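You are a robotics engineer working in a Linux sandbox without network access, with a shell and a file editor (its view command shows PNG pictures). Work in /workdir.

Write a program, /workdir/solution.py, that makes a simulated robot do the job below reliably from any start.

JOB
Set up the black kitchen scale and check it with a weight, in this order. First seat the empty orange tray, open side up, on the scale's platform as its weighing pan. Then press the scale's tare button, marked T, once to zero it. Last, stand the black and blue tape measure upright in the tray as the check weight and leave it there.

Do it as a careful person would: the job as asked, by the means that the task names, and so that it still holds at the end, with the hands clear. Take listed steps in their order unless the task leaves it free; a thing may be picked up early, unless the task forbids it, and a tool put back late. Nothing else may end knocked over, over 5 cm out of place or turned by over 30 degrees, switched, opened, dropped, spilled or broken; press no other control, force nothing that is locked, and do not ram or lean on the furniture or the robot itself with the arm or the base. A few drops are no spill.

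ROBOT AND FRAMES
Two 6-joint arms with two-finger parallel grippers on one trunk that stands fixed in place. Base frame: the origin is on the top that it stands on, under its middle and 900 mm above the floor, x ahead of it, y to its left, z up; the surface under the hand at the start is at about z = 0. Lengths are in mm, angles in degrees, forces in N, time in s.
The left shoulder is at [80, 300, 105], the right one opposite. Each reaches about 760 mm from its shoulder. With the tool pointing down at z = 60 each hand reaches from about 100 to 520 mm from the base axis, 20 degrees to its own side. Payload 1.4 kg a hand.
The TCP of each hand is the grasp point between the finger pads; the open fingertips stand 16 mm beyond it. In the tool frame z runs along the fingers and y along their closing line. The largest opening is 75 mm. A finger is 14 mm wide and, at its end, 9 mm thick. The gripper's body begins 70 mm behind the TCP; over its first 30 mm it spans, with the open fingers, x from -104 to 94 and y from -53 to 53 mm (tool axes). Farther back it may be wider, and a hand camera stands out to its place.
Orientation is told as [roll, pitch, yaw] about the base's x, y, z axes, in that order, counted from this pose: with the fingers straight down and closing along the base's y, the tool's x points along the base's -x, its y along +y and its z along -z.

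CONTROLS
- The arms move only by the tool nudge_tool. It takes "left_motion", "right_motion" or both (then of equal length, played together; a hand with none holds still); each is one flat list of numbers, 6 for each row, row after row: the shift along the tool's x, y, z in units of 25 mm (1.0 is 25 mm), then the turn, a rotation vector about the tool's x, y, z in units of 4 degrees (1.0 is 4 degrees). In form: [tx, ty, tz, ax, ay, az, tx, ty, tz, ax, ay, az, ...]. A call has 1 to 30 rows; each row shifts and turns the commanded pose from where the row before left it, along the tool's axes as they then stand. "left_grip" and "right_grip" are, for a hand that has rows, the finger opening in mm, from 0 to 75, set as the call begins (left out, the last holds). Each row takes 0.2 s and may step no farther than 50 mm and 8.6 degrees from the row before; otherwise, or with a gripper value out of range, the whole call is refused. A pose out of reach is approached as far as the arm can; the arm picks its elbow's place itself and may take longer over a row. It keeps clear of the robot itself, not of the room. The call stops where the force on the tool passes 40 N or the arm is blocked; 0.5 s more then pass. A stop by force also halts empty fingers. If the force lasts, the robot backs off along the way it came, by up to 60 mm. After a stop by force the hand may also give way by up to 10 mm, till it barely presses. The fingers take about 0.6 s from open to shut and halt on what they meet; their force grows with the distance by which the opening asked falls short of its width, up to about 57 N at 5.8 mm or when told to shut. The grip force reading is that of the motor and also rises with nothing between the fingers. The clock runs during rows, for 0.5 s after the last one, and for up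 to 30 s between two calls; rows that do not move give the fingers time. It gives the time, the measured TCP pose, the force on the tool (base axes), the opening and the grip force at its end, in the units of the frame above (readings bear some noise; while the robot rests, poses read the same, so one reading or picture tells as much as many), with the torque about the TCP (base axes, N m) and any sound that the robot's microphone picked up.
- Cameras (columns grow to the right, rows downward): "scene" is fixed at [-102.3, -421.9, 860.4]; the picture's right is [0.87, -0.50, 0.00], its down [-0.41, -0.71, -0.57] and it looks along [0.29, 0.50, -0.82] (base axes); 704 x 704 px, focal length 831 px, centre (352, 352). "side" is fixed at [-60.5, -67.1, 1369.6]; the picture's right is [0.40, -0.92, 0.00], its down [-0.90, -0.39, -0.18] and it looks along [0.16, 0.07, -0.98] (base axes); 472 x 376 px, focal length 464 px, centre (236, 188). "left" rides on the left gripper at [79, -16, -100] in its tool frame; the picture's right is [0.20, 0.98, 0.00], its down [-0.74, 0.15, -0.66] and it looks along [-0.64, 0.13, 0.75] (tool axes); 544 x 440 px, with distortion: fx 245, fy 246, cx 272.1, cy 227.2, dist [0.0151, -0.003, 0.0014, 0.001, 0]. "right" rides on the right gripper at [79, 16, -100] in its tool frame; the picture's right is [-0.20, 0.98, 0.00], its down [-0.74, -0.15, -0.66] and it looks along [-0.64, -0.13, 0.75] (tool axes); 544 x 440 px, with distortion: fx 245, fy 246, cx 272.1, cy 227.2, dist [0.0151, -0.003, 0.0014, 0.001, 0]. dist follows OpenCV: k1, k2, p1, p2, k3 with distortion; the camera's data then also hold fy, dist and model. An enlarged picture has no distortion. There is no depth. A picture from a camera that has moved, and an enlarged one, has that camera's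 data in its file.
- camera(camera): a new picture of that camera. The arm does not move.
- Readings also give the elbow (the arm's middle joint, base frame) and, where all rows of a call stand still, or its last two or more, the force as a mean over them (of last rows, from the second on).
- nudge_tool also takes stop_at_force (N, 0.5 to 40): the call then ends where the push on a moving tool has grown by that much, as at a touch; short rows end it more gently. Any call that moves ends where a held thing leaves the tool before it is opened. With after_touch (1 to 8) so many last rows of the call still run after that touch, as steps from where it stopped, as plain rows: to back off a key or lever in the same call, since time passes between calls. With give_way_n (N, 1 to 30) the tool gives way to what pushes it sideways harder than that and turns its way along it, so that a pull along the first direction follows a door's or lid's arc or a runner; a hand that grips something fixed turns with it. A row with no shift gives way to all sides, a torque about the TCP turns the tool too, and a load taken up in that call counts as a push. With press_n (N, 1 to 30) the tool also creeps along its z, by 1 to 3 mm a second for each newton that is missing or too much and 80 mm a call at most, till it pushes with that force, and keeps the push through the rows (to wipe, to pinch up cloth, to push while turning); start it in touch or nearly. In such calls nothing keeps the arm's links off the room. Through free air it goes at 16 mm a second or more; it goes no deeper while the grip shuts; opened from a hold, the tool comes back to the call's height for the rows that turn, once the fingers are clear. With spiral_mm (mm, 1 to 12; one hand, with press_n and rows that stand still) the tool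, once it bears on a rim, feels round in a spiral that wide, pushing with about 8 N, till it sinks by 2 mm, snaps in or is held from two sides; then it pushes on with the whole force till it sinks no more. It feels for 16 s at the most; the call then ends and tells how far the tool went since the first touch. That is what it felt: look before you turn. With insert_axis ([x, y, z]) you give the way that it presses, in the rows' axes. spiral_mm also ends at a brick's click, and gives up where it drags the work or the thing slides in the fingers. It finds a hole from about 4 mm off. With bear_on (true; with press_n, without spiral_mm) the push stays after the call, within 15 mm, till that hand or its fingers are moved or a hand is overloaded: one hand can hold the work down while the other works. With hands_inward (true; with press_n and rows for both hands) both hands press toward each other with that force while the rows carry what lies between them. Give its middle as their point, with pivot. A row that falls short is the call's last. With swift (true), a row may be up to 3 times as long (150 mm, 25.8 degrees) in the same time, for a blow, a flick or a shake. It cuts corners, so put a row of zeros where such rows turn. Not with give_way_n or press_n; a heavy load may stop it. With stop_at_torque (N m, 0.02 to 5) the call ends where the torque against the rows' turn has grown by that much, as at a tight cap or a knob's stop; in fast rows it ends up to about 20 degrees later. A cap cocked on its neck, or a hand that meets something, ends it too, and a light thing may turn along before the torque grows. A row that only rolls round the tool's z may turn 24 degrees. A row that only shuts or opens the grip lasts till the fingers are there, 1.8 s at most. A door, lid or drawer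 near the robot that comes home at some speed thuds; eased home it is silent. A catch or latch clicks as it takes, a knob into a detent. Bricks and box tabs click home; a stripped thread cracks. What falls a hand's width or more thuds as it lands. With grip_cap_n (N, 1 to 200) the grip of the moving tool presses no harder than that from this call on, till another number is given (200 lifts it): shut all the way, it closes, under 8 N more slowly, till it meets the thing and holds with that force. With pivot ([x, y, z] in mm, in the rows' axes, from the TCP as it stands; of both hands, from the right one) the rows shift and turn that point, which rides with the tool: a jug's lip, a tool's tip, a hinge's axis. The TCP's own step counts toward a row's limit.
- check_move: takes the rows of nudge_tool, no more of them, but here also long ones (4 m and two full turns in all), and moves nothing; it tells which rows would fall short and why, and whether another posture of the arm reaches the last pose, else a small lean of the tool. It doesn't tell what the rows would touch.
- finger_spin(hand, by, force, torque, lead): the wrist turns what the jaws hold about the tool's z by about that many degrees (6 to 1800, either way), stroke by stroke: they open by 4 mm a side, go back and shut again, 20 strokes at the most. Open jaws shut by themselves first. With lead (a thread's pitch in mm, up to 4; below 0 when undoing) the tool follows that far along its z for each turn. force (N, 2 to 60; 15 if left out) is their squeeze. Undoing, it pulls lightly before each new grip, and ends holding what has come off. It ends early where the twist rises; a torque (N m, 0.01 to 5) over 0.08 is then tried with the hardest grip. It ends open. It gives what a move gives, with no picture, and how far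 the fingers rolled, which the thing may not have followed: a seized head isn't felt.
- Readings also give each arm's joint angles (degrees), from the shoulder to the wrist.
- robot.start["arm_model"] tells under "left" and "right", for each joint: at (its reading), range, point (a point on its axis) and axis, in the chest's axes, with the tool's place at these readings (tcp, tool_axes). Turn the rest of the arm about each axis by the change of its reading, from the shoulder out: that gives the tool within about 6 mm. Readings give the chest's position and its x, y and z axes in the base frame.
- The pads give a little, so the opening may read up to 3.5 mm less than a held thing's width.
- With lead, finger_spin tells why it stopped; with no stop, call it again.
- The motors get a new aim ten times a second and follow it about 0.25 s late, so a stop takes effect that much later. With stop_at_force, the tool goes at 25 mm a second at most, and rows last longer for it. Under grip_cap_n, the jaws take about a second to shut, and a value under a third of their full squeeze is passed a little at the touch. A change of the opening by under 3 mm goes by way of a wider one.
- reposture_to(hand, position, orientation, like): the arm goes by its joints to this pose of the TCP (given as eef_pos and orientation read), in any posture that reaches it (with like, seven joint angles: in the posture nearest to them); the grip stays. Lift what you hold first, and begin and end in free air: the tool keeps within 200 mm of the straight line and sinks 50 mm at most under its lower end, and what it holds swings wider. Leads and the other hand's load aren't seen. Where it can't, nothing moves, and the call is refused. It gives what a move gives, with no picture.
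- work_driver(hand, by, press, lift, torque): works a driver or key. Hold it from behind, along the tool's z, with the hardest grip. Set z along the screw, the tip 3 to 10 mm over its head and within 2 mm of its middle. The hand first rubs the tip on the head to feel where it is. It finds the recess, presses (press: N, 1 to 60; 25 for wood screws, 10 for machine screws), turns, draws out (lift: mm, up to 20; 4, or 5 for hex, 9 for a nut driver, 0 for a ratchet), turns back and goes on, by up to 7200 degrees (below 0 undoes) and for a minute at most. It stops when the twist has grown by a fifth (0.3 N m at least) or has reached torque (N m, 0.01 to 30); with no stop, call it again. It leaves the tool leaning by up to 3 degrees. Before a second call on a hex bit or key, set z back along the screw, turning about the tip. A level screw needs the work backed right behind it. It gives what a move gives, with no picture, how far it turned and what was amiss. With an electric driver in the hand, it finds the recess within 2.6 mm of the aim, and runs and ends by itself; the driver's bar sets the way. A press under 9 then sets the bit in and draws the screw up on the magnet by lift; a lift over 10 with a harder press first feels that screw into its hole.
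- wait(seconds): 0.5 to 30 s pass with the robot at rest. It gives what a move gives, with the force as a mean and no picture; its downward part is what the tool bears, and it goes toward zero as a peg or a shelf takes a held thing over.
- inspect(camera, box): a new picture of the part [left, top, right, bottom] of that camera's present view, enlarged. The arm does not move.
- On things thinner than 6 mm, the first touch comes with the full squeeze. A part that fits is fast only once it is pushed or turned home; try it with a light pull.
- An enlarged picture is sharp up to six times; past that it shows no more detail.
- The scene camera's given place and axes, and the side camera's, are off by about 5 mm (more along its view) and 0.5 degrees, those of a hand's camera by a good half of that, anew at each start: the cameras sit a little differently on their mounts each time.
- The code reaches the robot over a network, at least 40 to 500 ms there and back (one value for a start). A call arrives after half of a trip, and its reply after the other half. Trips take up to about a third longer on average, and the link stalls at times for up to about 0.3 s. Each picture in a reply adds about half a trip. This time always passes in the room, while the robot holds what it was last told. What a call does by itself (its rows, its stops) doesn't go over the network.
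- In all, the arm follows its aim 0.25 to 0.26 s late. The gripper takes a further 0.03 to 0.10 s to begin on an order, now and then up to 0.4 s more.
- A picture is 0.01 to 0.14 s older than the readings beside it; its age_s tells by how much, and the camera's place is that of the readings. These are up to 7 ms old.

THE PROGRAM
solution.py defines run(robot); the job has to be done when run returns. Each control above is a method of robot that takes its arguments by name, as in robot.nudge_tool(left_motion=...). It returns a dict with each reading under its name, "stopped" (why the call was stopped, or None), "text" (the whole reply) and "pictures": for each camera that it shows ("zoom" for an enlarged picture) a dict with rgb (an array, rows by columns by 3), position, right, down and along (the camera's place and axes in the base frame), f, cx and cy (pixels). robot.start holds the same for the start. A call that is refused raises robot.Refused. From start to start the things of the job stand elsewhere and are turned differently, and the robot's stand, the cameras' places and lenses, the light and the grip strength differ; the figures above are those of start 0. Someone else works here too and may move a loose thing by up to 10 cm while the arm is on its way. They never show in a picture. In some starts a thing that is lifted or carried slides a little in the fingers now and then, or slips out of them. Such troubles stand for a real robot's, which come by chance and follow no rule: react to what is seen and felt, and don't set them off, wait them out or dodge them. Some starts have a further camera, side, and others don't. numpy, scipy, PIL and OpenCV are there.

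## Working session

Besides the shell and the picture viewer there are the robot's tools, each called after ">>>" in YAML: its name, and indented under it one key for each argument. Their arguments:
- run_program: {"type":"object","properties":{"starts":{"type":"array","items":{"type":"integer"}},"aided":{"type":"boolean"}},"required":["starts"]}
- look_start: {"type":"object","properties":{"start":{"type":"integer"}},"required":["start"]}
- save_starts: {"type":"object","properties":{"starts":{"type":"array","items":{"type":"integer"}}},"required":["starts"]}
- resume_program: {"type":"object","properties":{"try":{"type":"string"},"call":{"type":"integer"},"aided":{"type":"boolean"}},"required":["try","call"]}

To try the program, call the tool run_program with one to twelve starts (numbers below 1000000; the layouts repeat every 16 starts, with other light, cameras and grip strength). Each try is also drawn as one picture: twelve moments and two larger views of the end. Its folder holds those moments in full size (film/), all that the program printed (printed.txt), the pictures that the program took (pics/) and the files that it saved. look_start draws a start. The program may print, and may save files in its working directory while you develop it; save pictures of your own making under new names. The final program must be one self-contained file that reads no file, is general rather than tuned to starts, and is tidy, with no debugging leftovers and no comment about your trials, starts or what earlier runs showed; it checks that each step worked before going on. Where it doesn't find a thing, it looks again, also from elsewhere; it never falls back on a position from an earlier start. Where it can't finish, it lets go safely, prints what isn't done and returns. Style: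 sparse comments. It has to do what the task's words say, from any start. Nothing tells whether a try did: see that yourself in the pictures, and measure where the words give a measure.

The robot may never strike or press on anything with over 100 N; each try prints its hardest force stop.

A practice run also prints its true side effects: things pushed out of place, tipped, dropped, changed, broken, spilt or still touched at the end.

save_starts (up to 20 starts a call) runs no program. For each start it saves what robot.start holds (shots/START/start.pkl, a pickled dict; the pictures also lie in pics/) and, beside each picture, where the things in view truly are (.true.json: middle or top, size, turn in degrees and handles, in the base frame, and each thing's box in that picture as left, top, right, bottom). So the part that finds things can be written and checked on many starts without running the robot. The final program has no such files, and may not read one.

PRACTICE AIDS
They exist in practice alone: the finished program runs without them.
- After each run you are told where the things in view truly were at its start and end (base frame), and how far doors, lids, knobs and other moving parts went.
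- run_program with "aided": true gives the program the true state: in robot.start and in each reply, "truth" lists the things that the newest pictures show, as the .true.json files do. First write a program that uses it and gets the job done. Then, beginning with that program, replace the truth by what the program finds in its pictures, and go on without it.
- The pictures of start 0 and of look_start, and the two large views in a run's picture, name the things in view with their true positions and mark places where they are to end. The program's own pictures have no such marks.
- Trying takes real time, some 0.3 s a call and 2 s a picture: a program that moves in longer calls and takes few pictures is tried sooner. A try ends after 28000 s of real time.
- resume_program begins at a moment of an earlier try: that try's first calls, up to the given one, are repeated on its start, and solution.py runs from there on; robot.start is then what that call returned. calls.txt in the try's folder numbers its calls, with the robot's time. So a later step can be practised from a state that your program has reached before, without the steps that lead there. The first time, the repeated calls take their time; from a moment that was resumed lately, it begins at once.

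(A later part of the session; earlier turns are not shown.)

View /workdir/tmp/display.png

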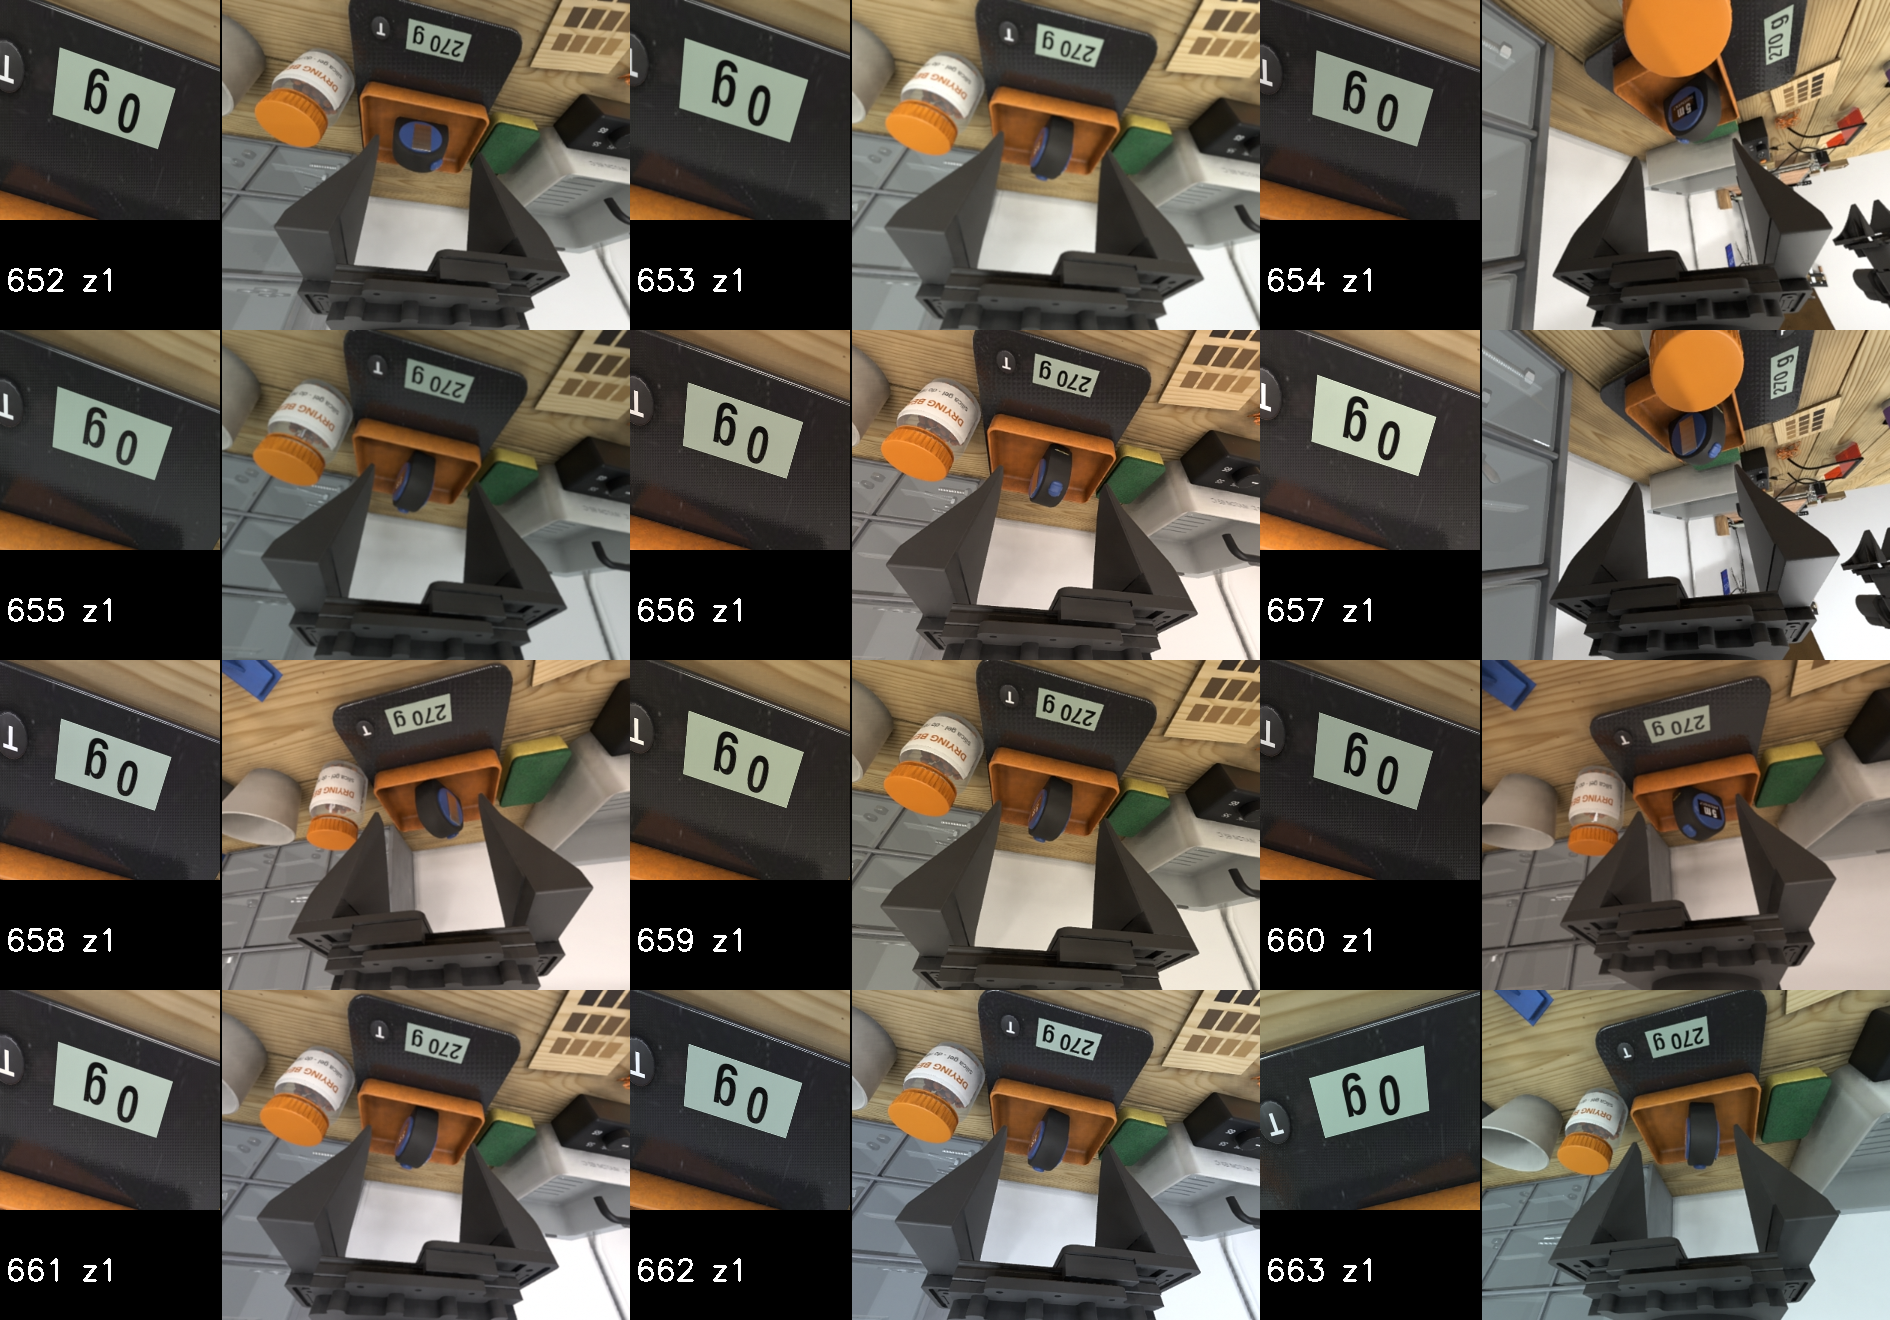

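View /workdir/runs/054_start652/film.png

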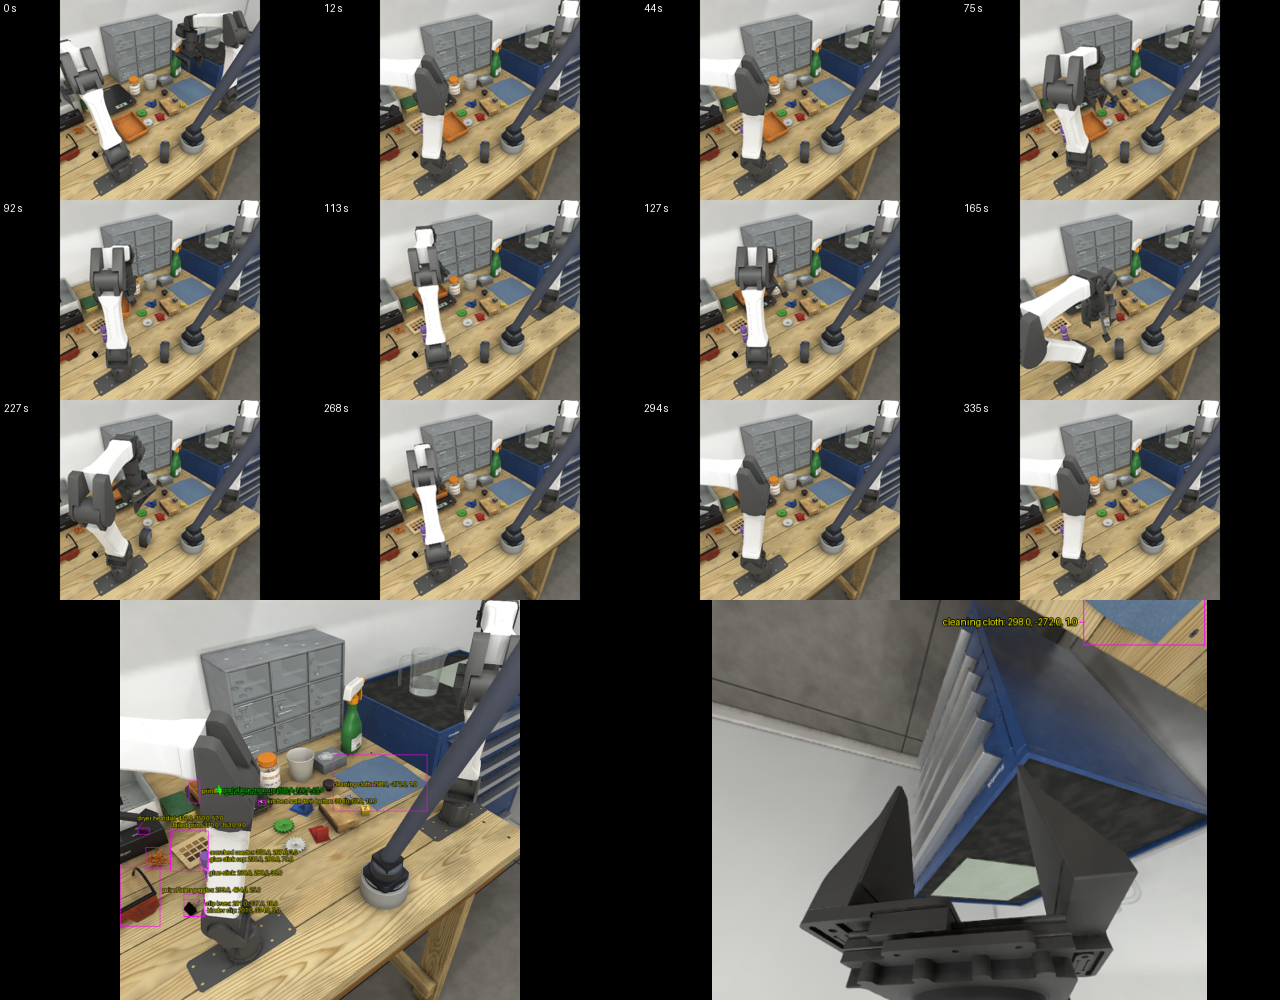

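```bash
cd /workdir; sed -n 1,16p solution.py; sed -n 1308,1573p solution.py
```

```text
"""Seat the tray on the kitchen scale, tare it, and stand the tape measure in the tray.

Lengths are in mm and angles in degrees; a pose is a 4x4 matrix in the base frame.
"""
import copy
import itertools
import math
from collections import Counter, namedtuple
from contextlib import suppress

import cv2
import numpy as np
from scipy import ndimage
from scipy.linalg import block_diag
from scipy.spatial.distance import cdist
from scipy.spatial.transform import Rotation
# ---------------------------------------------------------------- the job

MOST_STEPS, MOST_REPEATS = 32, 9


def approach(cell, model, options):
    """Bring a hand close over a thing, planning anew whenever it turns out to lie elsewhere."""
    for _ in range(5):
        plan, planned = choose(cell, model, options), cell.poses[model]
        arm, hold = plan.arm, plan.hold
        near = hold.entry @ shift(z=-(42 if model is TRAY else 50 if hold.entry is hold.pose and not on_side(planned) else 35))
        cell.failed_grips.append((arm, planned @ hold.pose))
        arm.travel(arm.solve(ease(arm, Room(arm, cell.poses, model), planned @ hold.entry, hold.gap)[1]), hold.gap)
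        for close in (False, True):
            cell.look(arm, model)
            off, angle = apart(planned, cell.poses[model])
            room = room_to_pick(arm, Room(arm, cell.poses, model), cell.poses[model], hold)
            if off > 25 or angle > 10 or room < min(plan.room - 2, 3):
                cell.failed_grips.pop()
                if close:
                    arm.withdraw()
                break
            arm.settle(cell.poses[model] @ near)
        else:
            return plan
    raise Setback(f'the {model.name} does not stay in place')


def pick(cell, model, options):
    plan = approach(cell, model, options)
    arm, hold = plan.arm, plan.hold
    if hold.entry is not hold.pose:
        arm.go(cell.poses[model] @ hold.entry, 6, stop_at_force=16)
        cell.look(arm, model)
        arm.settle(cell.poses[model] @ hold.entry, 1.0)
    pose, cell.spreads[model] = cell.poses[model], UNKNOWN
    arm.go(pose @ hold.pose, 6, stop_at_force=16)
    if apart(arm.pose, pose @ hold.pose)[0] > 8:
        raise Setback(f'the fingers did not get round the {model.name}')
    arm.grip(0)
    if arm.gap < LEAST_GAP[model]:
        raise Setback(f'the fingers missed the {model.name}')
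    cell.failed_grips.pop()
    del cell.poses[model]
    if lean(pose) < 3 and place(pose)[2] < 3:
        cell.vacated[model] = pose
    arm.held, arm.hold, arm.origin = model, inv(pose) @ arm.pose, pose
    arm.go(lifted(model, pose) @ arm.hold, 12)
    return plan


def check_hold(arm, view):
    """Measure how the tray sits in the fingers, where it may have slid or swung about their closing line."""
    def poses(x):
        return arm.pose @ shift(*x[:3]) @ twist(x[3:]) @ inv(arm.hold), view.pose
    starts = [(along, 0, out, 0, angle, 0) for along in (0, -15, 15) for out in (0, 10) for angle in (0, -15, 15)]
    found = max((fit(view, TRAY, poses, np.diag([12.0, 3, 8, 3, 15, 2]) ** 2, start) for start in starts),
                key=lambda f: strength(f) - 2 * f.surprise)
    if convincing(TRAY, found, True):
        arm.hold = inv(found.pose) @ arm.pose


def put(cell, arm, gap, options, seat=None):
    """Carry the held thing to a seat, set it down there and let go."""
    model, arrived = arm.held, False
    for _ in range(5):
        view = arm.view() if model is TRAY or arrived and seat.base else None
        if model is TRAY:
            check_hold(arm, view)
        if arrived and seat.base and not cell.track(arm, view, seat.base):
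            cell.spreads[seat.base] = UNKNOWN
            cell.failed_grips.append((arm, arm.origin @ arm.hold))
            raise Setback(f'the {seat.base.name} is not where it was')
        if seat is None or not placings(arm, Room(arm, cell.poses, model), model, Hold(arm.hold, arm.hold, gap, 0), [seat], (0,)):
            seat, arrived = choose_seat(arm, gap, options), False
        above = lifted(model, goal(cell, seat))
        if arrived and max(apart(arm.load, above)) < 25:
            break
        # The wrist sags anew as it tilts, so such a way is corrected more often.
        arm.follow(carry_path(arm, model, arm.hold, arm.load, above), chunk=7 if abs(lean(above) - lean(arm.load)) < 25 else 2)
        arrived = True
    else:
        raise Setback(f'the {model.name} does not stay in the fingers')
    end = goal(cell, seat) @ arm.hold
    arm.go(shift(z=16) @ end, 10)
    arm.lower(end if model is TRAY else shift(z=-7) @ end)
    release(cell, arm, gap)


def release(cell, arm, gap):
    model = arm.held
    cell.poses[model], cell.spreads[model], arm.held = cell.levelled(model, arm.load), UNKNOWN, None
    arm.grip(gap)
    arm.withdraw()


def move(cell, model, options):
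    """Take a thing to one of these seats or, failing that, to a place where it can be gripped anew."""
    cell.dropped.discard(model)
    plan = pick(cell, model, options + stopovers(cell, model))
    put(cell, plan.arm, plan.hold.gap, options + stopovers(cell, model), plan.seat)
    cell.askew.discard(model)


def examine(cell, *models, **how):
    """Go and look at things from close by."""
    _, arm, joints, _ = viewpoint(cell, models[0], **how)
    if np.abs(joints - arm.joints).max() > 6 or arm.gap < OPEN - 10:
        arm.travel(joints, OPEN)
    return arm, cell.look(arm, *models)


def on_scale(cell):
    return [model for model in (SCALE, TRAY, TAPE) if model in cell.poses and cell.covers(SCALE, place(cell.poses[model]))]


def press(cell):
    _, arm, joints, touch = press_station(cell)
    arm.travel(joints, 0)
    for _ in range(4):
        cell.look(arm, SCALE, TRAY)
        if not tray_seated(cell, 13):
            cell.spreads[TRAY] = UNKNOWN
            raise Setback('the tray no longer sits on the platform')
        above = shift(z=14) @ cell.poses[SCALE] @ touch
        if apart(arm.pose, above)[0] < 8:
            break
        arm.go(above)
    else:
        raise Setback('the fingers do not come over the tare button')
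    arm.settle(above)
    cell.pressed = True
    arm.nudge([arm.upward(-2.5)] * 11 + [arm.upward(10)] * 3, stop_at_force=8, after_touch=3)
    cell.clicked = 'click' in cell.readings['text']
    arm.withdraw()


def tare(cell):
    """Press the button, and again only if the display shows that the press did not take."""
    if not cell.pressed:
        press(cell)
    shown = []
    for aslant in (0, 30, -30):
        arm, view = examine(cell, *on_scale(cell), aslant=aslant)
        box = view.box(carry(cell.poses[SCALE], DISPLAY.mean(0)), 50)
        shown.append(box and read_display(arm.view(box, view.tone), cell.poses[SCALE]))
        if shown[-1] == 1 or shown[-1] and not cell.clicked:
            break
    cell.tared = cell.pressed = 1 in shown or cell.clicked and not any(shown)
    if not cell.tared:
        raise Setback('the scale does not show zero')


def tray_seated(cell, slack=9):
    """Whether the tray sits on the platform; once the scale is zeroed, a somewhat larger offset is left alone."""
    if TRAY not in cell.poses or SCALE not in cell.poses:
        return False
    pose, slack = inv(cell.poses[SCALE] @ PLATFORM) @ cell.poses[TRAY], 15 if cell.pressed else slack
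    return math.hypot(*place(pose)) < slack and lean(pose) < 4 and abs((heading(pose) + 45) % 90 - 45) < slack


def tape_standing(cell):
    if TAPE not in cell.poses or TRAY not in cell.poses:
        return False
    pose = inv(cell.poses[TRAY]) @ cell.poses[TAPE]
    x, y, _ = np.abs(carry(pose, outline(TAPE)[0].points)).max(0)
    return lean(pose) < 10 and x < TRAY.solid.length / 2 + 3 and y < TRAY.solid.width / 2 + 3


def undone(cell):
    steps = (('the tray is not seated on the platform', tray_seated(cell)), ('the scale is not zeroed', cell.tared),
             ('the tape measure does not stand in the tray', tape_standing(cell)),
             ('the tape measure has not been seen upright since it fell', not cell.tumbled))
    return [text for text, done in steps if not done]


def free_hands(cell):
    """After a setback, put down what is still held and back the fingers off."""
    for arm in cell.arms:
        if arm.held and arm.gap >= LEAST_GAP[arm.held]:
            put(cell, arm, arm.gap + 25, stopovers(cell, arm.held) + [Seat(None, arm.origin, 50)])
        elif arm.held:
            cell.dropped.add(arm.held)
            cell.askew |= cell.dropped & {TRAY}
            cell.tumbled |= arm.held is TAPE
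            release(cell, arm, OPEN)
        elif place(arm.pose)[2] < 90:
            arm.grip(max(arm.gap, 32))
            with suppress(Setback):
                arm.withdraw()


def look_back(cell):
    """With the arms out of the way, tell whether the fixed cameras show the work as it was left."""
    for arm in cell.arms:
        arm.park()
    left, cell.looked_back = dict(cell.poses), True
    if cell.survey((TRAY, TAPE)) or any(apart(left[model], cell.poses[model])[0] > 22 for model in (TRAY, TAPE)):
        cell.spreads[TRAY] = cell.spreads[TAPE] = UNKNOWN
        return False
    cell.poses = left
    return True


def advance(cell):
    """Check what is in doubt and take the next step; tells whether the job is done."""
    cell.find(SCALE, TRAY, *[TAPE] * cell.tared)
    if any(cell.spreads[model] is not CLOSE for model in on_scale(cell)):
        examine(cell, *on_scale(cell))
    for model in (TRAY, TAPE):
        if model in cell.poses and cell.spreads[model] is UNKNOWN:
            examine(cell, model)
    if not tray_seated(cell) or TRAY in cell.dropped:
        if TAPE in cell.poses and cell.covers(TRAY, place(cell.poses[TAPE])):
            move(cell, TAPE, laid_out(cell))
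        else:
            # The zero is read again afterwards, unless the tape measure weighs on the scale.
            cell.tared = cell.tared and TAPE in on_scale(cell)
            move(cell, TRAY, seats(TRAY))
    elif not cell.tared:
        tare(cell)
    elif not tape_standing(cell) or TAPE in cell.dropped:
        move(cell, TAPE, seats(TAPE) + laid_out(cell))
    elif cell.tumbled:
        cell.check_stance(*examine(cell, TAPE, face=TAPE_FACE))
    else:
        return cell.looked_back or look_back(cell)
    return False


def finish(cell):
    """Leave nothing in the fingers, and the arms out of the way."""
    for arm in cell.arms:
        with suppress(Setback):
            if arm.held:
                arm.lower(shift(z=-lowest(arm.held, arm.load)) @ arm.pose)
        with suppress(Setback):
            if arm.held:
                release(cell, arm, arm.gap + 25)
    for arm in cell.arms:
        with suppress(Setback):
            arm.park()


def run(robot):
    cell = Cell(robot)
    with suppress(Setback):
        for arm in cell.arms:
            arm.follow(arm.swing([arm.joints, arm.tucked(arm.joints[0]), arm.parking]), chunk=25)
        cell.survey((JAR, GLUE_STICK, SCALE, TRAY, TAPE))
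    upset, setbacks = False, Counter()
    for _ in range(MOST_STEPS):
        try:
            if upset:
                free_hands(cell)
                upset = False
            if advance(cell):
                break
        except Setback as setback:
            print(f'Setback: {setback}.')
            upset = True
            setbacks[str(setback)] += 1
            if max(setbacks.values()) == MOST_REPEATS:
                break
    finish(cell)
    print('Not done: ' + '; '.join(undone(cell)) + '.' if undone(cell) else 'Done.')
```

```bash
cd /workdir; sed -n 1084,1307p solution.py
```

```text
# ---------------------------------------------------------------- planning

# A hold is the tool's pose in the thing's frame; the fingers come down at entry and go on to it from there.
Hold = namedtuple('Hold', 'pose entry gap cost')
# A seat is the thing's pose in the frame of base, or on the bench if that is None.
Seat = namedtuple('Seat', 'base pose cost')
Plan = namedtuple('Plan', 'score room arm hold seat')
# A station is a place for an empty hand to look or to press from.
Station = namedtuple('Station', 'score arm joints touch')
CARRY_HEIGHT = 60.0


def holds(model, pose):
    if model is TRAY:
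        walls = (0, 53, 0), (180, 53, 0), (90, 73.5, 15), (270, 73.5, 15)
        spots = [(turn('z', yaw) @ shift(0, out, 31), 32.0, cost) for yaw, out, cost in walls]
    else:
        spots = [(shift(z=42), 68.0, 0), (shift(z=52), 54.0, 8), (shift(-8, 0, 44), 60.0, 8), (shift(8, 0, 44), 60.0, 8)]
        spots += [(shift(z=32.5) @ turn('x', angle) @ shift(z=9), OPEN, 10) for angle in (-90, 90)]
    ways = [(spot @ pointing(yaw, tilt), 0, gap, cost + 0.1 * abs(tilt))
            for spot, gap, cost in spots for yaw in (0, 180) for tilt in range(-10, 40, 5)]
    if model is TAPE and on_edge(pose):
        ways = [(shift(z=32) @ turn('y', math.copysign(roll, pose[2, 0])) @ pointing(yaw, 0) @ shift(z=-11), 0, 68.0, 0)
                for roll in (50, 55, 60, 70, 90, 105, 120, 135) for yaw in (0, 180)]
    elif model is TAPE:
        tilts = [(tilt, 38, 15) for tilt in range(-70, 75, 5)] + [(s * tilt, 20, 30) for s in (-1, 1) for tilt in range(85, 135, 10)]
        shallow = 0.12 if on_side(pose) else 0.06
        ways += [(shift(0, aside, 27) @ pointing(yaw, tilt) @ shift(z=-7), lead, OPEN, cost + shallow * aside ** 2)
                 for aside in (-10, -5, 0, 5, 10) for yaw in (90, 270) for tilt, lead, cost in tilts]
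    return [Hold(T, shift(z=lead) @ T if lead else T, gap, cost) for T, lead, gap, cost in ways if lean(pose @ T) > 125]


def seats(model):
    """Where a thing is to end."""
    if model is TRAY:
        return [Seat(SCALE, PLATFORM @ turn('z', yaw), 0 if yaw % 180 else 4) for yaw in range(0, 360, 90)]
    return [Seat(TRAY, shift(z=TRAY_FLOOR) @ turn('z', yaw), 3 * abs(math.sin(math.radians(yaw)))) for yaw in range(0, 360, 15)]


def stopovers(cell, model):
    """Bare places on the bench where a thing can be put down to be gripped anew; one where it has been is the last resort."""
    options = [Seat(None, cell.vacated[model], 70)] if model in cell.vacated else []
    if model is TAPE and TRAY in cell.vacated:
        spot = cell.vacated[TRAY]
        been = any(apart(spot, known[model])[0] < 60 for known in (cell.poses, cell.vacated) if model in known)
        options += [Seat(None, spot @ turn('z', yaw), 70 if been else 30) for yaw in range(0, 360, 30)]
    return options


def tips(pose):
    """How far a thing taken up from this pose may lean as it is set down; the tape measure's base is longer than it is wide."""
    return (-18, 18, -26, 26, -33, 33) if on_edge(pose) else (-10, 10, -18, 18)


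def tipped(model, seat, hold, angle):
    """The seat tipped about the fingers' closing line onto an edge, from where the thing settles by itself."""
    pose = displaced(model, seat.pose, np.r_[0, 0, 0, angle * (seat.pose @ hold)[:3, 1]])
    return Seat(seat.base, shift(z=lowest(model, seat.pose) - lowest(model, pose)) @ pose, seat.cost + abs(angle))


def goal(cell, seat):
    return seat.pose if seat.base is None else cell.poses[seat.base] @ seat.pose


def lifted(model, pose):
    """Where a carry begins or ends; the tape measure has to clear the tray's rim as well."""
    return shift(z=CARRY_HEIGHT - (lowest(model, pose) if model is TRAY else 0)) @ pose


def ease(arm, room, T, gap, backs=(90, 70, 50)):
    """Clearance at a working pose and on the way back from it along the fingers, and the pose at the end of that way."""
    q = arm.solve(T, 4)
    for back in backs if q is not None else ():
        hover = T @ shift(z=-back)
        up = arm.solve(hover, 4)
        if up is not None:
            return min(ROOMY, room.clearance(q, gap, True), room.clearance(up, gap, True)) - 0.1 * (backs[0] - back), hover
    return -math.inf, None


def carry_path(arm, model, hold, start, end, spare=0.0):
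    """A low way with enough room for a held thing, if possible over neither the tare button nor small things."""
    room, load = Room(arm, arm.cell.poses, model), moved(inv(hold), outline(model))
    a, b = place(start @ hold), place(end @ hold)
    across = np.cross(b - a, (0, 0, 1)) / max(math.dist(a[:2], b[:2]), 1)
    button = place(arm.cell.poses[SCALE] @ BUTTON)[:2] if SCALE in arm.cell.poses else np.full(2, math.inf)
    rise = 25 if abs(lean(end) - lean(start)) > 25 else 0
    best = min(room.clearance(arm.joints, 30, load=load) - 3, 0) if arm.held else 0.0, None
    for aside, up in itertools.product((0, 40, -40, 80, -80, 105, -105, 130, -130, 190, -190), (0, 25, 55)):
        if abs(aside) > 80 and best[0] > 14:
            break
        bend = aside * across + (0, 0, up)
        path = arm.glide(start @ hold, end @ hold, 22, (a + 0.25 * (b - a) + bend, a + 0.75 * (b - a) + bend), spare)
        if path:
            margin = min(ROOMY, *(room.clearance(q, 30, load=load) for q in path[:-1] or path))
            trail = np.array([carry(forward(arm.side, q) @ inv(hold), model.middle) * (1, 1, 0) for q in path])
            wide = min(math.dist(spot[:2], button) for spot in trail)
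            beneath = arm.cell.crowding(Piece(spot[None], 28.0) for spot in trail) if model is TAPE else 0
            strain = 1 + 0.2 * max(5 - min(map(arm.slack, path)), 0) + 0.006 * max(60 - wide, 0) + 0.004 * beneath
            best = max(best, ((margin - 0.08 * abs(up - rise) - 0.03 * abs(aside)) / strain, path), key=lambda b: b[0])
    return best[1]


def placings(arm, room, model, hold, options, angles):
    """The seats that the hand reaches with this hold, each with its clearance."""
    options = [tipped(model, seat, hold.pose, angle) if angle else seat for seat in options for angle in angles]
    rated = [(ease(arm, room, goal(arm.cell, seat) @ hold.pose, hold.gap, (60, 50))[0], seat) for seat in options]
    return [(put, seat) for put, seat in rated if put > 0]


def room_to_pick(arm, room, pose, hold):
    return min(ease(arm, room, pose @ T, hold.gap)[0] for T in (hold.pose, hold.entry))


def hazard(arm, pose, hold):
    """What speaks against a hold: like ones that have failed, and small things near a tape measure that has fallen over."""
    failed = sum(40 / (1 + (math.hypot(*apart(T, pose @ hold.pose)) / 20) ** 2) for by, T in arm.cell.failed_grips if by is arm)
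    hand = finger_pieces(hold.gap) + palm_pieces(arm.side, hold.gap) + camera_pieces(arm.side)
    return failed + (max(arm.cell.crowding(moved(pose @ T, hand)) for T in (hold.pose, hold.entry)) if lean(pose) > 45 else 0)


def merit(pick, put):
    return min(pick, put) + 0.3 * (pick + put) + 10 * math.log(min(pick, put, 10) / 10)


def plans(cell, model, pose, options, angles):
    """Plans from the best down; the seats of a hold are rated only once it could be the best."""
    rooms, queue = {arm: Room(arm, cell.poses, model) for arm in cell.arms}, []
    for arm, hold in itertools.product(cell.arms, holds(model, pose)):
        pick = room_to_pick(arm, rooms[arm], pose, hold)
        if pick > 0:
            queue.append(Plan(merit(pick, ROOMY) - hold.cost - hazard(arm, pose, hold), pick, arm, hold, None))
    while queue:
        queue.sort(key=lambda plan: plan.score)
        plan = queue.pop()
        if plan.seat:
            yield plan
        else:
            queue += [plan._replace(score=plan.score - merit(plan.room, ROOMY) + merit(plan.room, put) - seat.cost, seat=seat)
                      for put, seat in placings(plan.arm, rooms[plan.arm], model, plan.hold, options, angles)]


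def laid_out(cell):
    """Ways to lay a tape measure that has fallen over on the tray's old place, such that it can be stood up from there."""
    def prospect(pose):
        return next((plan.score for plan in plans(cell, TAPE, pose, seats(TAPE), tips(pose))), -math.inf)
    pose = cell.poses[TAPE]
    if lean(pose) < 45 or TRAY not in cell.vacated:
        return []
    spot = shift(*place(cell.vacated[TRAY]))
    options = [spot @ turn('z', yaw) @ nearest_stance(TAPE, pose) for yaw in range(0, 360, 30)]
    scores = [prospect(option) for option in options]
    if math.dist(carry(pose, TAPE.middle)[:2], place(spot)[:2]) < 30 and prospect(pose) > max(scores) - 18:
        return []
    return [Seat(None, option, 2 * (max(scores) - score)) for option, score in zip(options, scores) if score > max(scores) - 12]


def choose(cell, model, options):
    """The best arm, hold and seat; a thing is set down tipped only if nothing else can be done."""
    start = lifted(model, cell.poses[model])
    for angles in (0,), tips(start):
        for plan in itertools.islice(plans(cell, model, cell.poses[model], options, angles), 30):
            if carry_path(plan.arm, model, plan.hold.pose, start, lifted(model, goal(cell, plan.seat)), 6):
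                return plan
    cell.spreads[model] = UNKNOWN
    raise Setback(f'no way found to move the {model.name}')


def choose_seat(arm, gap, options):
    """The best seat for what the hand holds, as it holds it, and the way there."""
    cell, model = arm.cell, arm.held
    rated = placings(arm, Room(arm, cell.poses, model), model, Hold(arm.hold, arm.hold, gap, 0), options, (0, *tips(arm.origin)))
    for _, seat in sorted(rated, key=lambda r: r[1].cost - r[0] + 0.1 * apart(arm.load, goal(cell, r[1]))[1])[:8]:
        if carry_path(arm, model, arm.hold, arm.load, lifted(model, goal(cell, seat))):
            return seat
    raise Setback(f'no place found to put the {model.name} down')


def best_station(stations, gap):
    """The best station that its arm finds a way to, or None; of stations that are much alike only one is tried."""
    tried = []
    for station in sorted((s for s in stations if s.score > 0), key=lambda s: -s.score):
        if len(tried) < 8 and not any(s.arm is station.arm and np.abs(s.joints - station.joints).max() < 25 for s in tried):
            if station.arm.route(station.joints, gap):
                return station
            tried.append(station)
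    return None


def viewpoint(cell, model, aslant=0, face=None):
    """A station for a clear look at a thing or at one face of it; the scale is seen from its front, turned by aslant."""
    middle, stations = shift(*carry(cell.poses[model], model.middle)), []
    for arm in cell.arms:
        room, effort = Room(arm, cell.poses), 0.02 * math.dist(place(arm.pose), place(middle))
        for yaw, tilt in itertools.product(range(-180, 180, 15), range(0, 40, 5)):
            q = arm.solve(middle @ pointing(yaw, tilt) @ shift(0.25 * model.radius, 0, -130), 4)
            if q is not None:
                awry = abs((yaw - aslant - heading(cell.poses[model]) + 180) % 360 - 180) if model is SCALE else abs(q[5])
                if face:
                    awry = 600 * max(0.7 - abs(aspect(face, cell.poses[model], place(forward(arm.side, q) @ shift(79, 0, -100)))), 0)
                stations.append(Station(min(room.clearance(q, OPEN), 40) + 20 - 0.3 * tilt - 0.2 * awry - effort, arm, q, None))
    station = best_station(stations, OPEN)
    if station is None:
        raise Setback(f'no hand can get a view of the {model.name}')
    return station


def press_station(cell):
    """A station over the tare button, with the tool's pose in the scale's frame when the shut fingertips touch it."""
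    stations = []
    for arm in cell.arms:
        room, effort = Room(arm, cell.poses, SCALE), 0.02 * math.dist(place(arm.pose), place(cell.poses[SCALE]))
        for yaw, tilt in itertools.product(range(-180, 180, 15), range(0, 30, 5)):
            touch = BUTTON @ pointing(yaw, tilt) @ shift(-min(tilt, 5), 0, -FINGERTIP)
            q = arm.solve(cell.poses[SCALE] @ touch @ shift(z=-50))
            if q is not None:
                score = ease(arm, room, cell.poses[SCALE] @ touch, 0, (70, 50))[0] + 10 - 0.3 * tilt - 0.12 * abs(yaw) - effort
                stations.append(Station(score, arm, q, touch))
    station = best_station(stations, 0)
    if station is None:
        raise Setback('no hand can get at the tare button')
    return station
```

>>> run_program:
  starts: [664,665,666,667,668,669,670,671,672,673,674,675]

```text
start 664: the program ran to its end; ended at 240 s after 88 calls; force stops 0; side effects: none; picture: runs/055_start664/film.png
truly, at the start (base frame, mm): printed tray middle [240.0, 109.0, 15.0], turned 0.0 degrees; kitchen scale pan top [498.0, 70.0, 18.0], turned -90.0 degrees; kitchen scale tare button middle [394.0, 15.0, 19.0], slid to -0.0 (shut 0.0, open 2.0); tape measure middle [106.0, -31.0, 33.0], turned -161.0 degrees; dryer heat dial middle [432.0, 300.0, 57.0], turned to 0.0 degrees (shut 0.0, open 180.0); failed print middle [370.0, 303.0, 9.0], turned -90.0 degrees; printed knob middle [350.0, -175.0, 13.0], turned 132.0 degrees; printed block middle [450.0, -250.0, 18.0], turned -90.0 degrees; printed cup middle [450.0, -150.0, 38.0], turned -90.0 degrees; dryer start button middle [435.0, 430.0, 53.0], slid to -0.0 (shut 0.0, open 2.0); scorched coaster middle [350.0, 215.0, 3.0], turned -82.0 degrees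; printed cube middle [270.0, -185.0, 10.0], turned 95.0 degrees; glass cleaner bottle middle [480.0, -370.0, 112.0], turned 110.0 degrees; lid middle [460.0, -50.0, 94.0], turned -90.0 degrees; glue stick cap middle [230.0, 230.0, 79.0], turned -90.0 degrees; sponge middle [510.0, 198.0, 16.0]
truly, at the end (base frame, mm): printed tray middle [500.0, 65.0, 33.0], turned -91.0 degrees; kitchen scale pan top [498.0, 70.0, 18.0], turned -90.0 degrees; kitchen scale tare button middle [394.0, 15.0, 19.0], slid to -0.0 (shut 0.0, open 2.0); tape measure middle [503.0, 64.0, 55.0], turned -16.0 degrees; pair of laser goggles middle [299.0, 414.0, 25.0], turned -86.0 degrees; plywood coaster middle [225.0, 530.0, 3.0], turned -87.0 degrees; clip lever middle [201.0, 287.0, 10.0], turned to -0.0 degrees (shut 0.0, open 35.0); engraver mains cord middle [322.0, 611.0, 21.0]; binder clip middle [201.0, 284.0, 5.0], turned 10.0 degrees; glue stick cap middle [230.0, 230.0, 79.0], turned -90.0 degrees; cleaning cloth middle [298.0, -322.0, 1.0]; clip lever middle [387.0, 499.0, 10.0], turned to -0.0 degrees (shut 0.0, open 35.0); engraver power switch middle [237.0, 705.0, 52.0], turned to -12.0 degrees (shut -12.0, open 12.0); binder clip middle [384.0, 497.0, 5.0], turned -60.0 degrees; glue stick middle [230.0, 230.0, 39.0], turned -90.0 degrees; dryer start button middle [435.0, 430.0, 53.0], slid to -0.0 (shut 0.0, open 2.0)
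truly, parts that move: kitchen scale tare button slides from 0 (shut) to 2 (open) mm: -0 at the start, -0 to -0 on the way, -0 at the end; dryer heat dial turns from 0 (shut) to 180 (open) degrees: 0 at the start, 0 to 0 on the way, 0 at the end; dryer start button slides from 0 (shut) to 2 (open) mm: -0 at the start, -0 to -0 on the way, -0 at the end; glass cleaner bottle trigger turns from 0 (shut) to 20 (open) degrees: -0 at the start, -0 to -0 on the way, -0 at the end; clip lever turns from 0 (shut) to 35 (open) degrees: -0 at the start, -0 to -0 on the way, -0 at the end; engraver power switch turns from -12 (shut) to 12 (open) degrees: -12 at the start, -12 to -12 on the way, -12 at the end; clip lever turns from 0 (shut) to 35 (open) degrees: -0 at the start, -0 to -0 on the way, -0 at the end; clip lever turns from 0 (shut) to 35 (open) degrees: -0 at the start, -0 to -0 on the way, -0 at the end
Setback: the tape measure slipped out of the fingers.
Done.

start 665: the program ran to its end; ended at 260 s after 99 calls; force stops 0; side effects: none; picture: runs/055_start665/film.png
truly, at the start (base frame, mm): printed tray middle [240.0, 59.0, 15.0], turned 0.0 degrees; kitchen scale pan top [498.0, 20.0, 18.0], turned -90.0 degrees; kitchen scale tare button middle [394.0, -35.0, 19.0], slid to -0.0 (shut 0.0, open 2.0); tape measure middle [113.0, 44.0, 33.0], turned 2.0 degrees; dryer heat dial middle [432.0, 250.0, 57.0], turned to 0.0 degrees (shut 0.0, open 180.0); dryer start button middle [435.0, 380.0, 53.0], slid to -0.0 (shut 0.0, open 2.0); printed block middle [450.0, -300.0, 18.0], turned -90.0 degrees; failed print middle [370.0, 253.0, 9.0], turned -90.0 degrees; printed knob middle [350.0, -225.0, 13.0], turned 132.0 degrees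; glass cleaner bottle middle [480.0, -420.0, 112.0], turned 110.0 degrees; printed cup middle [450.0, -200.0, 38.0], turned -90.0 degrees; cleaning cloth middle [298.0, -372.0, 1.0]; spool dryer middle [559.0, 310.0, 46.0], turned -90.0 degrees; glass cleaner bottle trigger middle [490.0, -449.0, 180.0], turned to -0.0 degrees (shut 0.0, open 20.0); printed cube middle [270.0, -235.0, 10.0], turned 95.0 degrees; pair of laser goggles middle [299.0, 364.0, 25.0], turned -86.0 degrees
truly, at the end (base frame, mm): printed tray middle [498.0, 20.0, 33.0], turned -90.0 degrees; kitchen scale pan top [498.0, 20.0, 18.0], turned -90.0 degrees; kitchen scale tare button middle [394.0, -35.0, 19.0], slid to -0.0 (shut 0.0, open 2.0); tape measure middle [500.0, 21.0, 55.0], turned -15.0 degrees; plywood coaster middle [225.0, 480.0, 3.0], turned -87.0 degrees; pair of laser goggles middle [299.0, 364.0, 25.0], turned -86.0 degrees; engraver mains cord middle [322.0, 561.0, 21.0]; cleaning cloth middle [298.0, -372.0, 1.0]; clip lever middle [387.0, 449.0, 10.0], turned to -0.0 degrees (shut 0.0, open 35.0); binder clip middle [384.0, 447.0, 5.0], turned -60.0 degrees; clip lever middle [201.0, 237.0, 10.0], turned to -0.0 degrees (shut 0.0, open 35.0); printed cube middle [210.0, -235.0, 10.0], turned 58.0 degrees; dryer start button middle [435.0, 380.0, 53.0], slid to -0.0 (shut 0.0, open 2.0); glue stick cap middle [230.0, 180.0, 79.0], turned -90.0 degrees; glass cleaner bottle trigger middle [490.0, -449.0, 180.0], turned to -0.0 degrees (shut 0.0, open 20.0); printed cube middle [270.0, -235.0, 10.0], turned 95.0 degrees
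truly, parts that move: kitchen scale tare button slides from 0 (shut) to 2 (open) mm: -0 at the start, -0 to -0 on the way, -0 at the end; dryer heat dial turns from 0 (shut) to 180 (open) degrees: 0 at the start, 0 to 0 on the way, 0 at the end; dryer start button slides from 0 (shut) to 2 (open) mm: -0 at the start, -0 to -0 on the way, -0 at the end; glass cleaner bottle trigger turns from 0 (shut) to 20 (open) degrees: -0 at the start, -0 to -0 on the way, -0 at the end; clip lever turns from 0 (shut) to 35 (open) degrees: -0 at the start, -0 to -0 on the way, -0 at the end; clip lever turns from 0 (shut) to 35 (open) degrees: -0 at the start, -0 to -0 on the way, -0 at the end; dryer lid turns from 0 (shut) to 100 (open) degrees: -0 at the start, -0 to -0 on the way, -0 at the end; clip lever turns from 0 (shut) to 35 (open) degrees: -0 at the start, -0 to -0 on the way, -0 at the end
Done.

start 666: the program ran to its end; ended at 330 s after 111 calls; force stops 0; side effects: none; picture: runs/055_start666/film.png
truly, at the start (base frame, mm): printed tray middle [240.0, 109.0, 15.0], turned 0.0 degrees; kitchen scale pan top [498.0, 70.0, 18.0], turned -90.0 degrees; kitchen scale tare button middle [394.0, 15.0, 19.0], slid to -0.0 (shut 0.0, open 2.0); tape measure middle [82.0, -119.0, 33.0], turned 27.0 degrees; dryer heat dial middle [432.0, 300.0, 57.0], turned to 0.0 degrees (shut 0.0, open 180.0); failed print middle [370.0, 303.0, 9.0], turned -90.0 degrees; printed knob middle [350.0, -175.0, 13.0], turned 132.0 degrees; printed block middle [450.0, -250.0, 18.0], turned -90.0 degrees; printed cup middle [450.0, -150.0, 38.0], turned -90.0 degrees; scorched coaster middle [350.0, 215.0, 3.0], turned -82.0 degrees; dryer start button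 middle [435.0, 430.0, 53.0], slid to -0.0 (shut 0.0, open 2.0); printed cube middle [270.0, -185.0, 10.0], turned 95.0 degrees; glass cleaner bottle middle [480.0, -370.0, 112.0], turned 110.0 degrees; sponge middle [510.0, 198.0, 16.0]; spool dryer middle [559.0, 360.0, 46.0], turned -90.0 degrees; glue stick cap middle [230.0, 230.0, 79.0], turned -90.0 degrees
truly, at the end (base frame, mm): printed tray middle [500.0, 71.0, 33.0], turned -91.0 degrees; kitchen scale pan top [498.0, 70.0, 18.0], turned -90.0 degrees; kitchen scale tare button middle [394.0, 15.0, 19.0], slid to -0.0 (shut 0.0, open 2.0); tape measure middle [500.0, 68.0, 55.0], turned 164.0 degrees; pair of laser goggles middle [299.0, 414.0, 25.0], turned -86.0 degrees; plywood coaster middle [225.0, 530.0, 3.0], turned -87.0 degrees; clip lever middle [201.0, 287.0, 10.0], turned to -0.0 degrees (shut 0.0, open 35.0); glue stick cap middle [230.0, 230.0, 79.0], turned -90.0 degrees; binder clip middle [201.0, 284.0, 5.0], turned 10.0 degrees; engraver mains cord middle [322.0, 611.0, 21.0]; cleaning cloth middle [298.0, -322.0, 1.0]; clip lever middle [387.0, 499.0, 10.0], turned to -0.0 degrees (shut 0.0, open 35.0); binder clip middle [384.0, 497.0, 5.0], turned -60.0 degrees; glue stick middle [230.0, 230.0, 39.0], turned -90.0 degrees; dryer start button middle [435.0, 430.0, 53.0], slid to -0.0 (shut 0.0, open 2.0); failed print middle [370.0, 303.0, 9.0], turned -90.0 degrees
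truly, parts that move: kitchen scale tare button slides from 0 (shut) to 2 (open) mm: -0 at the start, -0 to -0 on the way, -0 at the end; dryer heat dial turns from 0 (shut) to 180 (open) degrees: 0 at the start, 0 to 0 on the way, 0 at the end; dryer start button slides from 0 (shut) to 2 (open) mm: -0 at the start, -0 to -0 on the way, -0 at the end; glass cleaner bottle trigger turns from 0 (shut) to 20 (open) degrees: -0 at the start, -0 to -0 on the way, -0 at the end; clip lever turns from 0 (shut) to 35 (open) degrees: -0 at the start, -0 to -0 on the way, -0 at the end; clip lever turns from 0 (shut) to 35 (open) degrees: -0 at the start, -0 to -0 on the way, -0 at the end; clip lever turns from 0 (shut) to 35 (open) degrees: -0 at the start, -0 to -0 on the way, -0 at the end; dryer lid turns from 0 (shut) to 100 (open) degrees: -0 at the start, -0 to -0 on the way, -0 at the end
Setback: the tape measure slipped out of the fingers.
Setback: the tape measure slipped out of the fingers.
Done.

start 667: the program ran to its end; ended at 245 s after 87 calls; force stops 0; side effects: none; picture: runs/055_start667/film.png
truly, at the start (base frame, mm): printed tray middle [240.0, 159.0, 15.0], turned 0.0 degrees; kitchen scale pan top [498.0, 120.0, 18.0], turned -90.0 degrees; kitchen scale tare button middle [394.0, 65.0, 19.0], slid to -0.0 (shut 0.0, open 2.0); tape measure middle [83.0, -7.0, 33.0], turned -84.0 degrees; dryer heat dial middle [432.0, 350.0, 57.0], turned to 0.0 degrees (shut 0.0, open 180.0); failed print middle [370.0, 353.0, 9.0], turned -90.0 degrees; scorched coaster middle [350.0, 265.0, 3.0], turned -82.0 degrees; cleaning cloth middle [298.0, -272.0, 1.0]; sponge middle [510.0, 248.0, 16.0]; glue stick cap middle [230.0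, 280.0, 79.0], turned -90.0 degrees; glass cleaner bottle middle [480.0, -320.0, 112.0], turned 110.0 degrees; glue stick middle [230.0, 280.0, 39.0], turned -90.0 degrees; dryer start button middle [435.0, 480.0, 53.0], slid to -0.0 (shut 0.0, open 2.0); spool dryer middle [559.0, 410.0, 46.0], turned -90.0 degrees; printed cube middle [270.0, -135.0, 10.0], turned 95.0 degrees; printed block middle [450.0, -200.0, 18.0], turned -90.0 degrees
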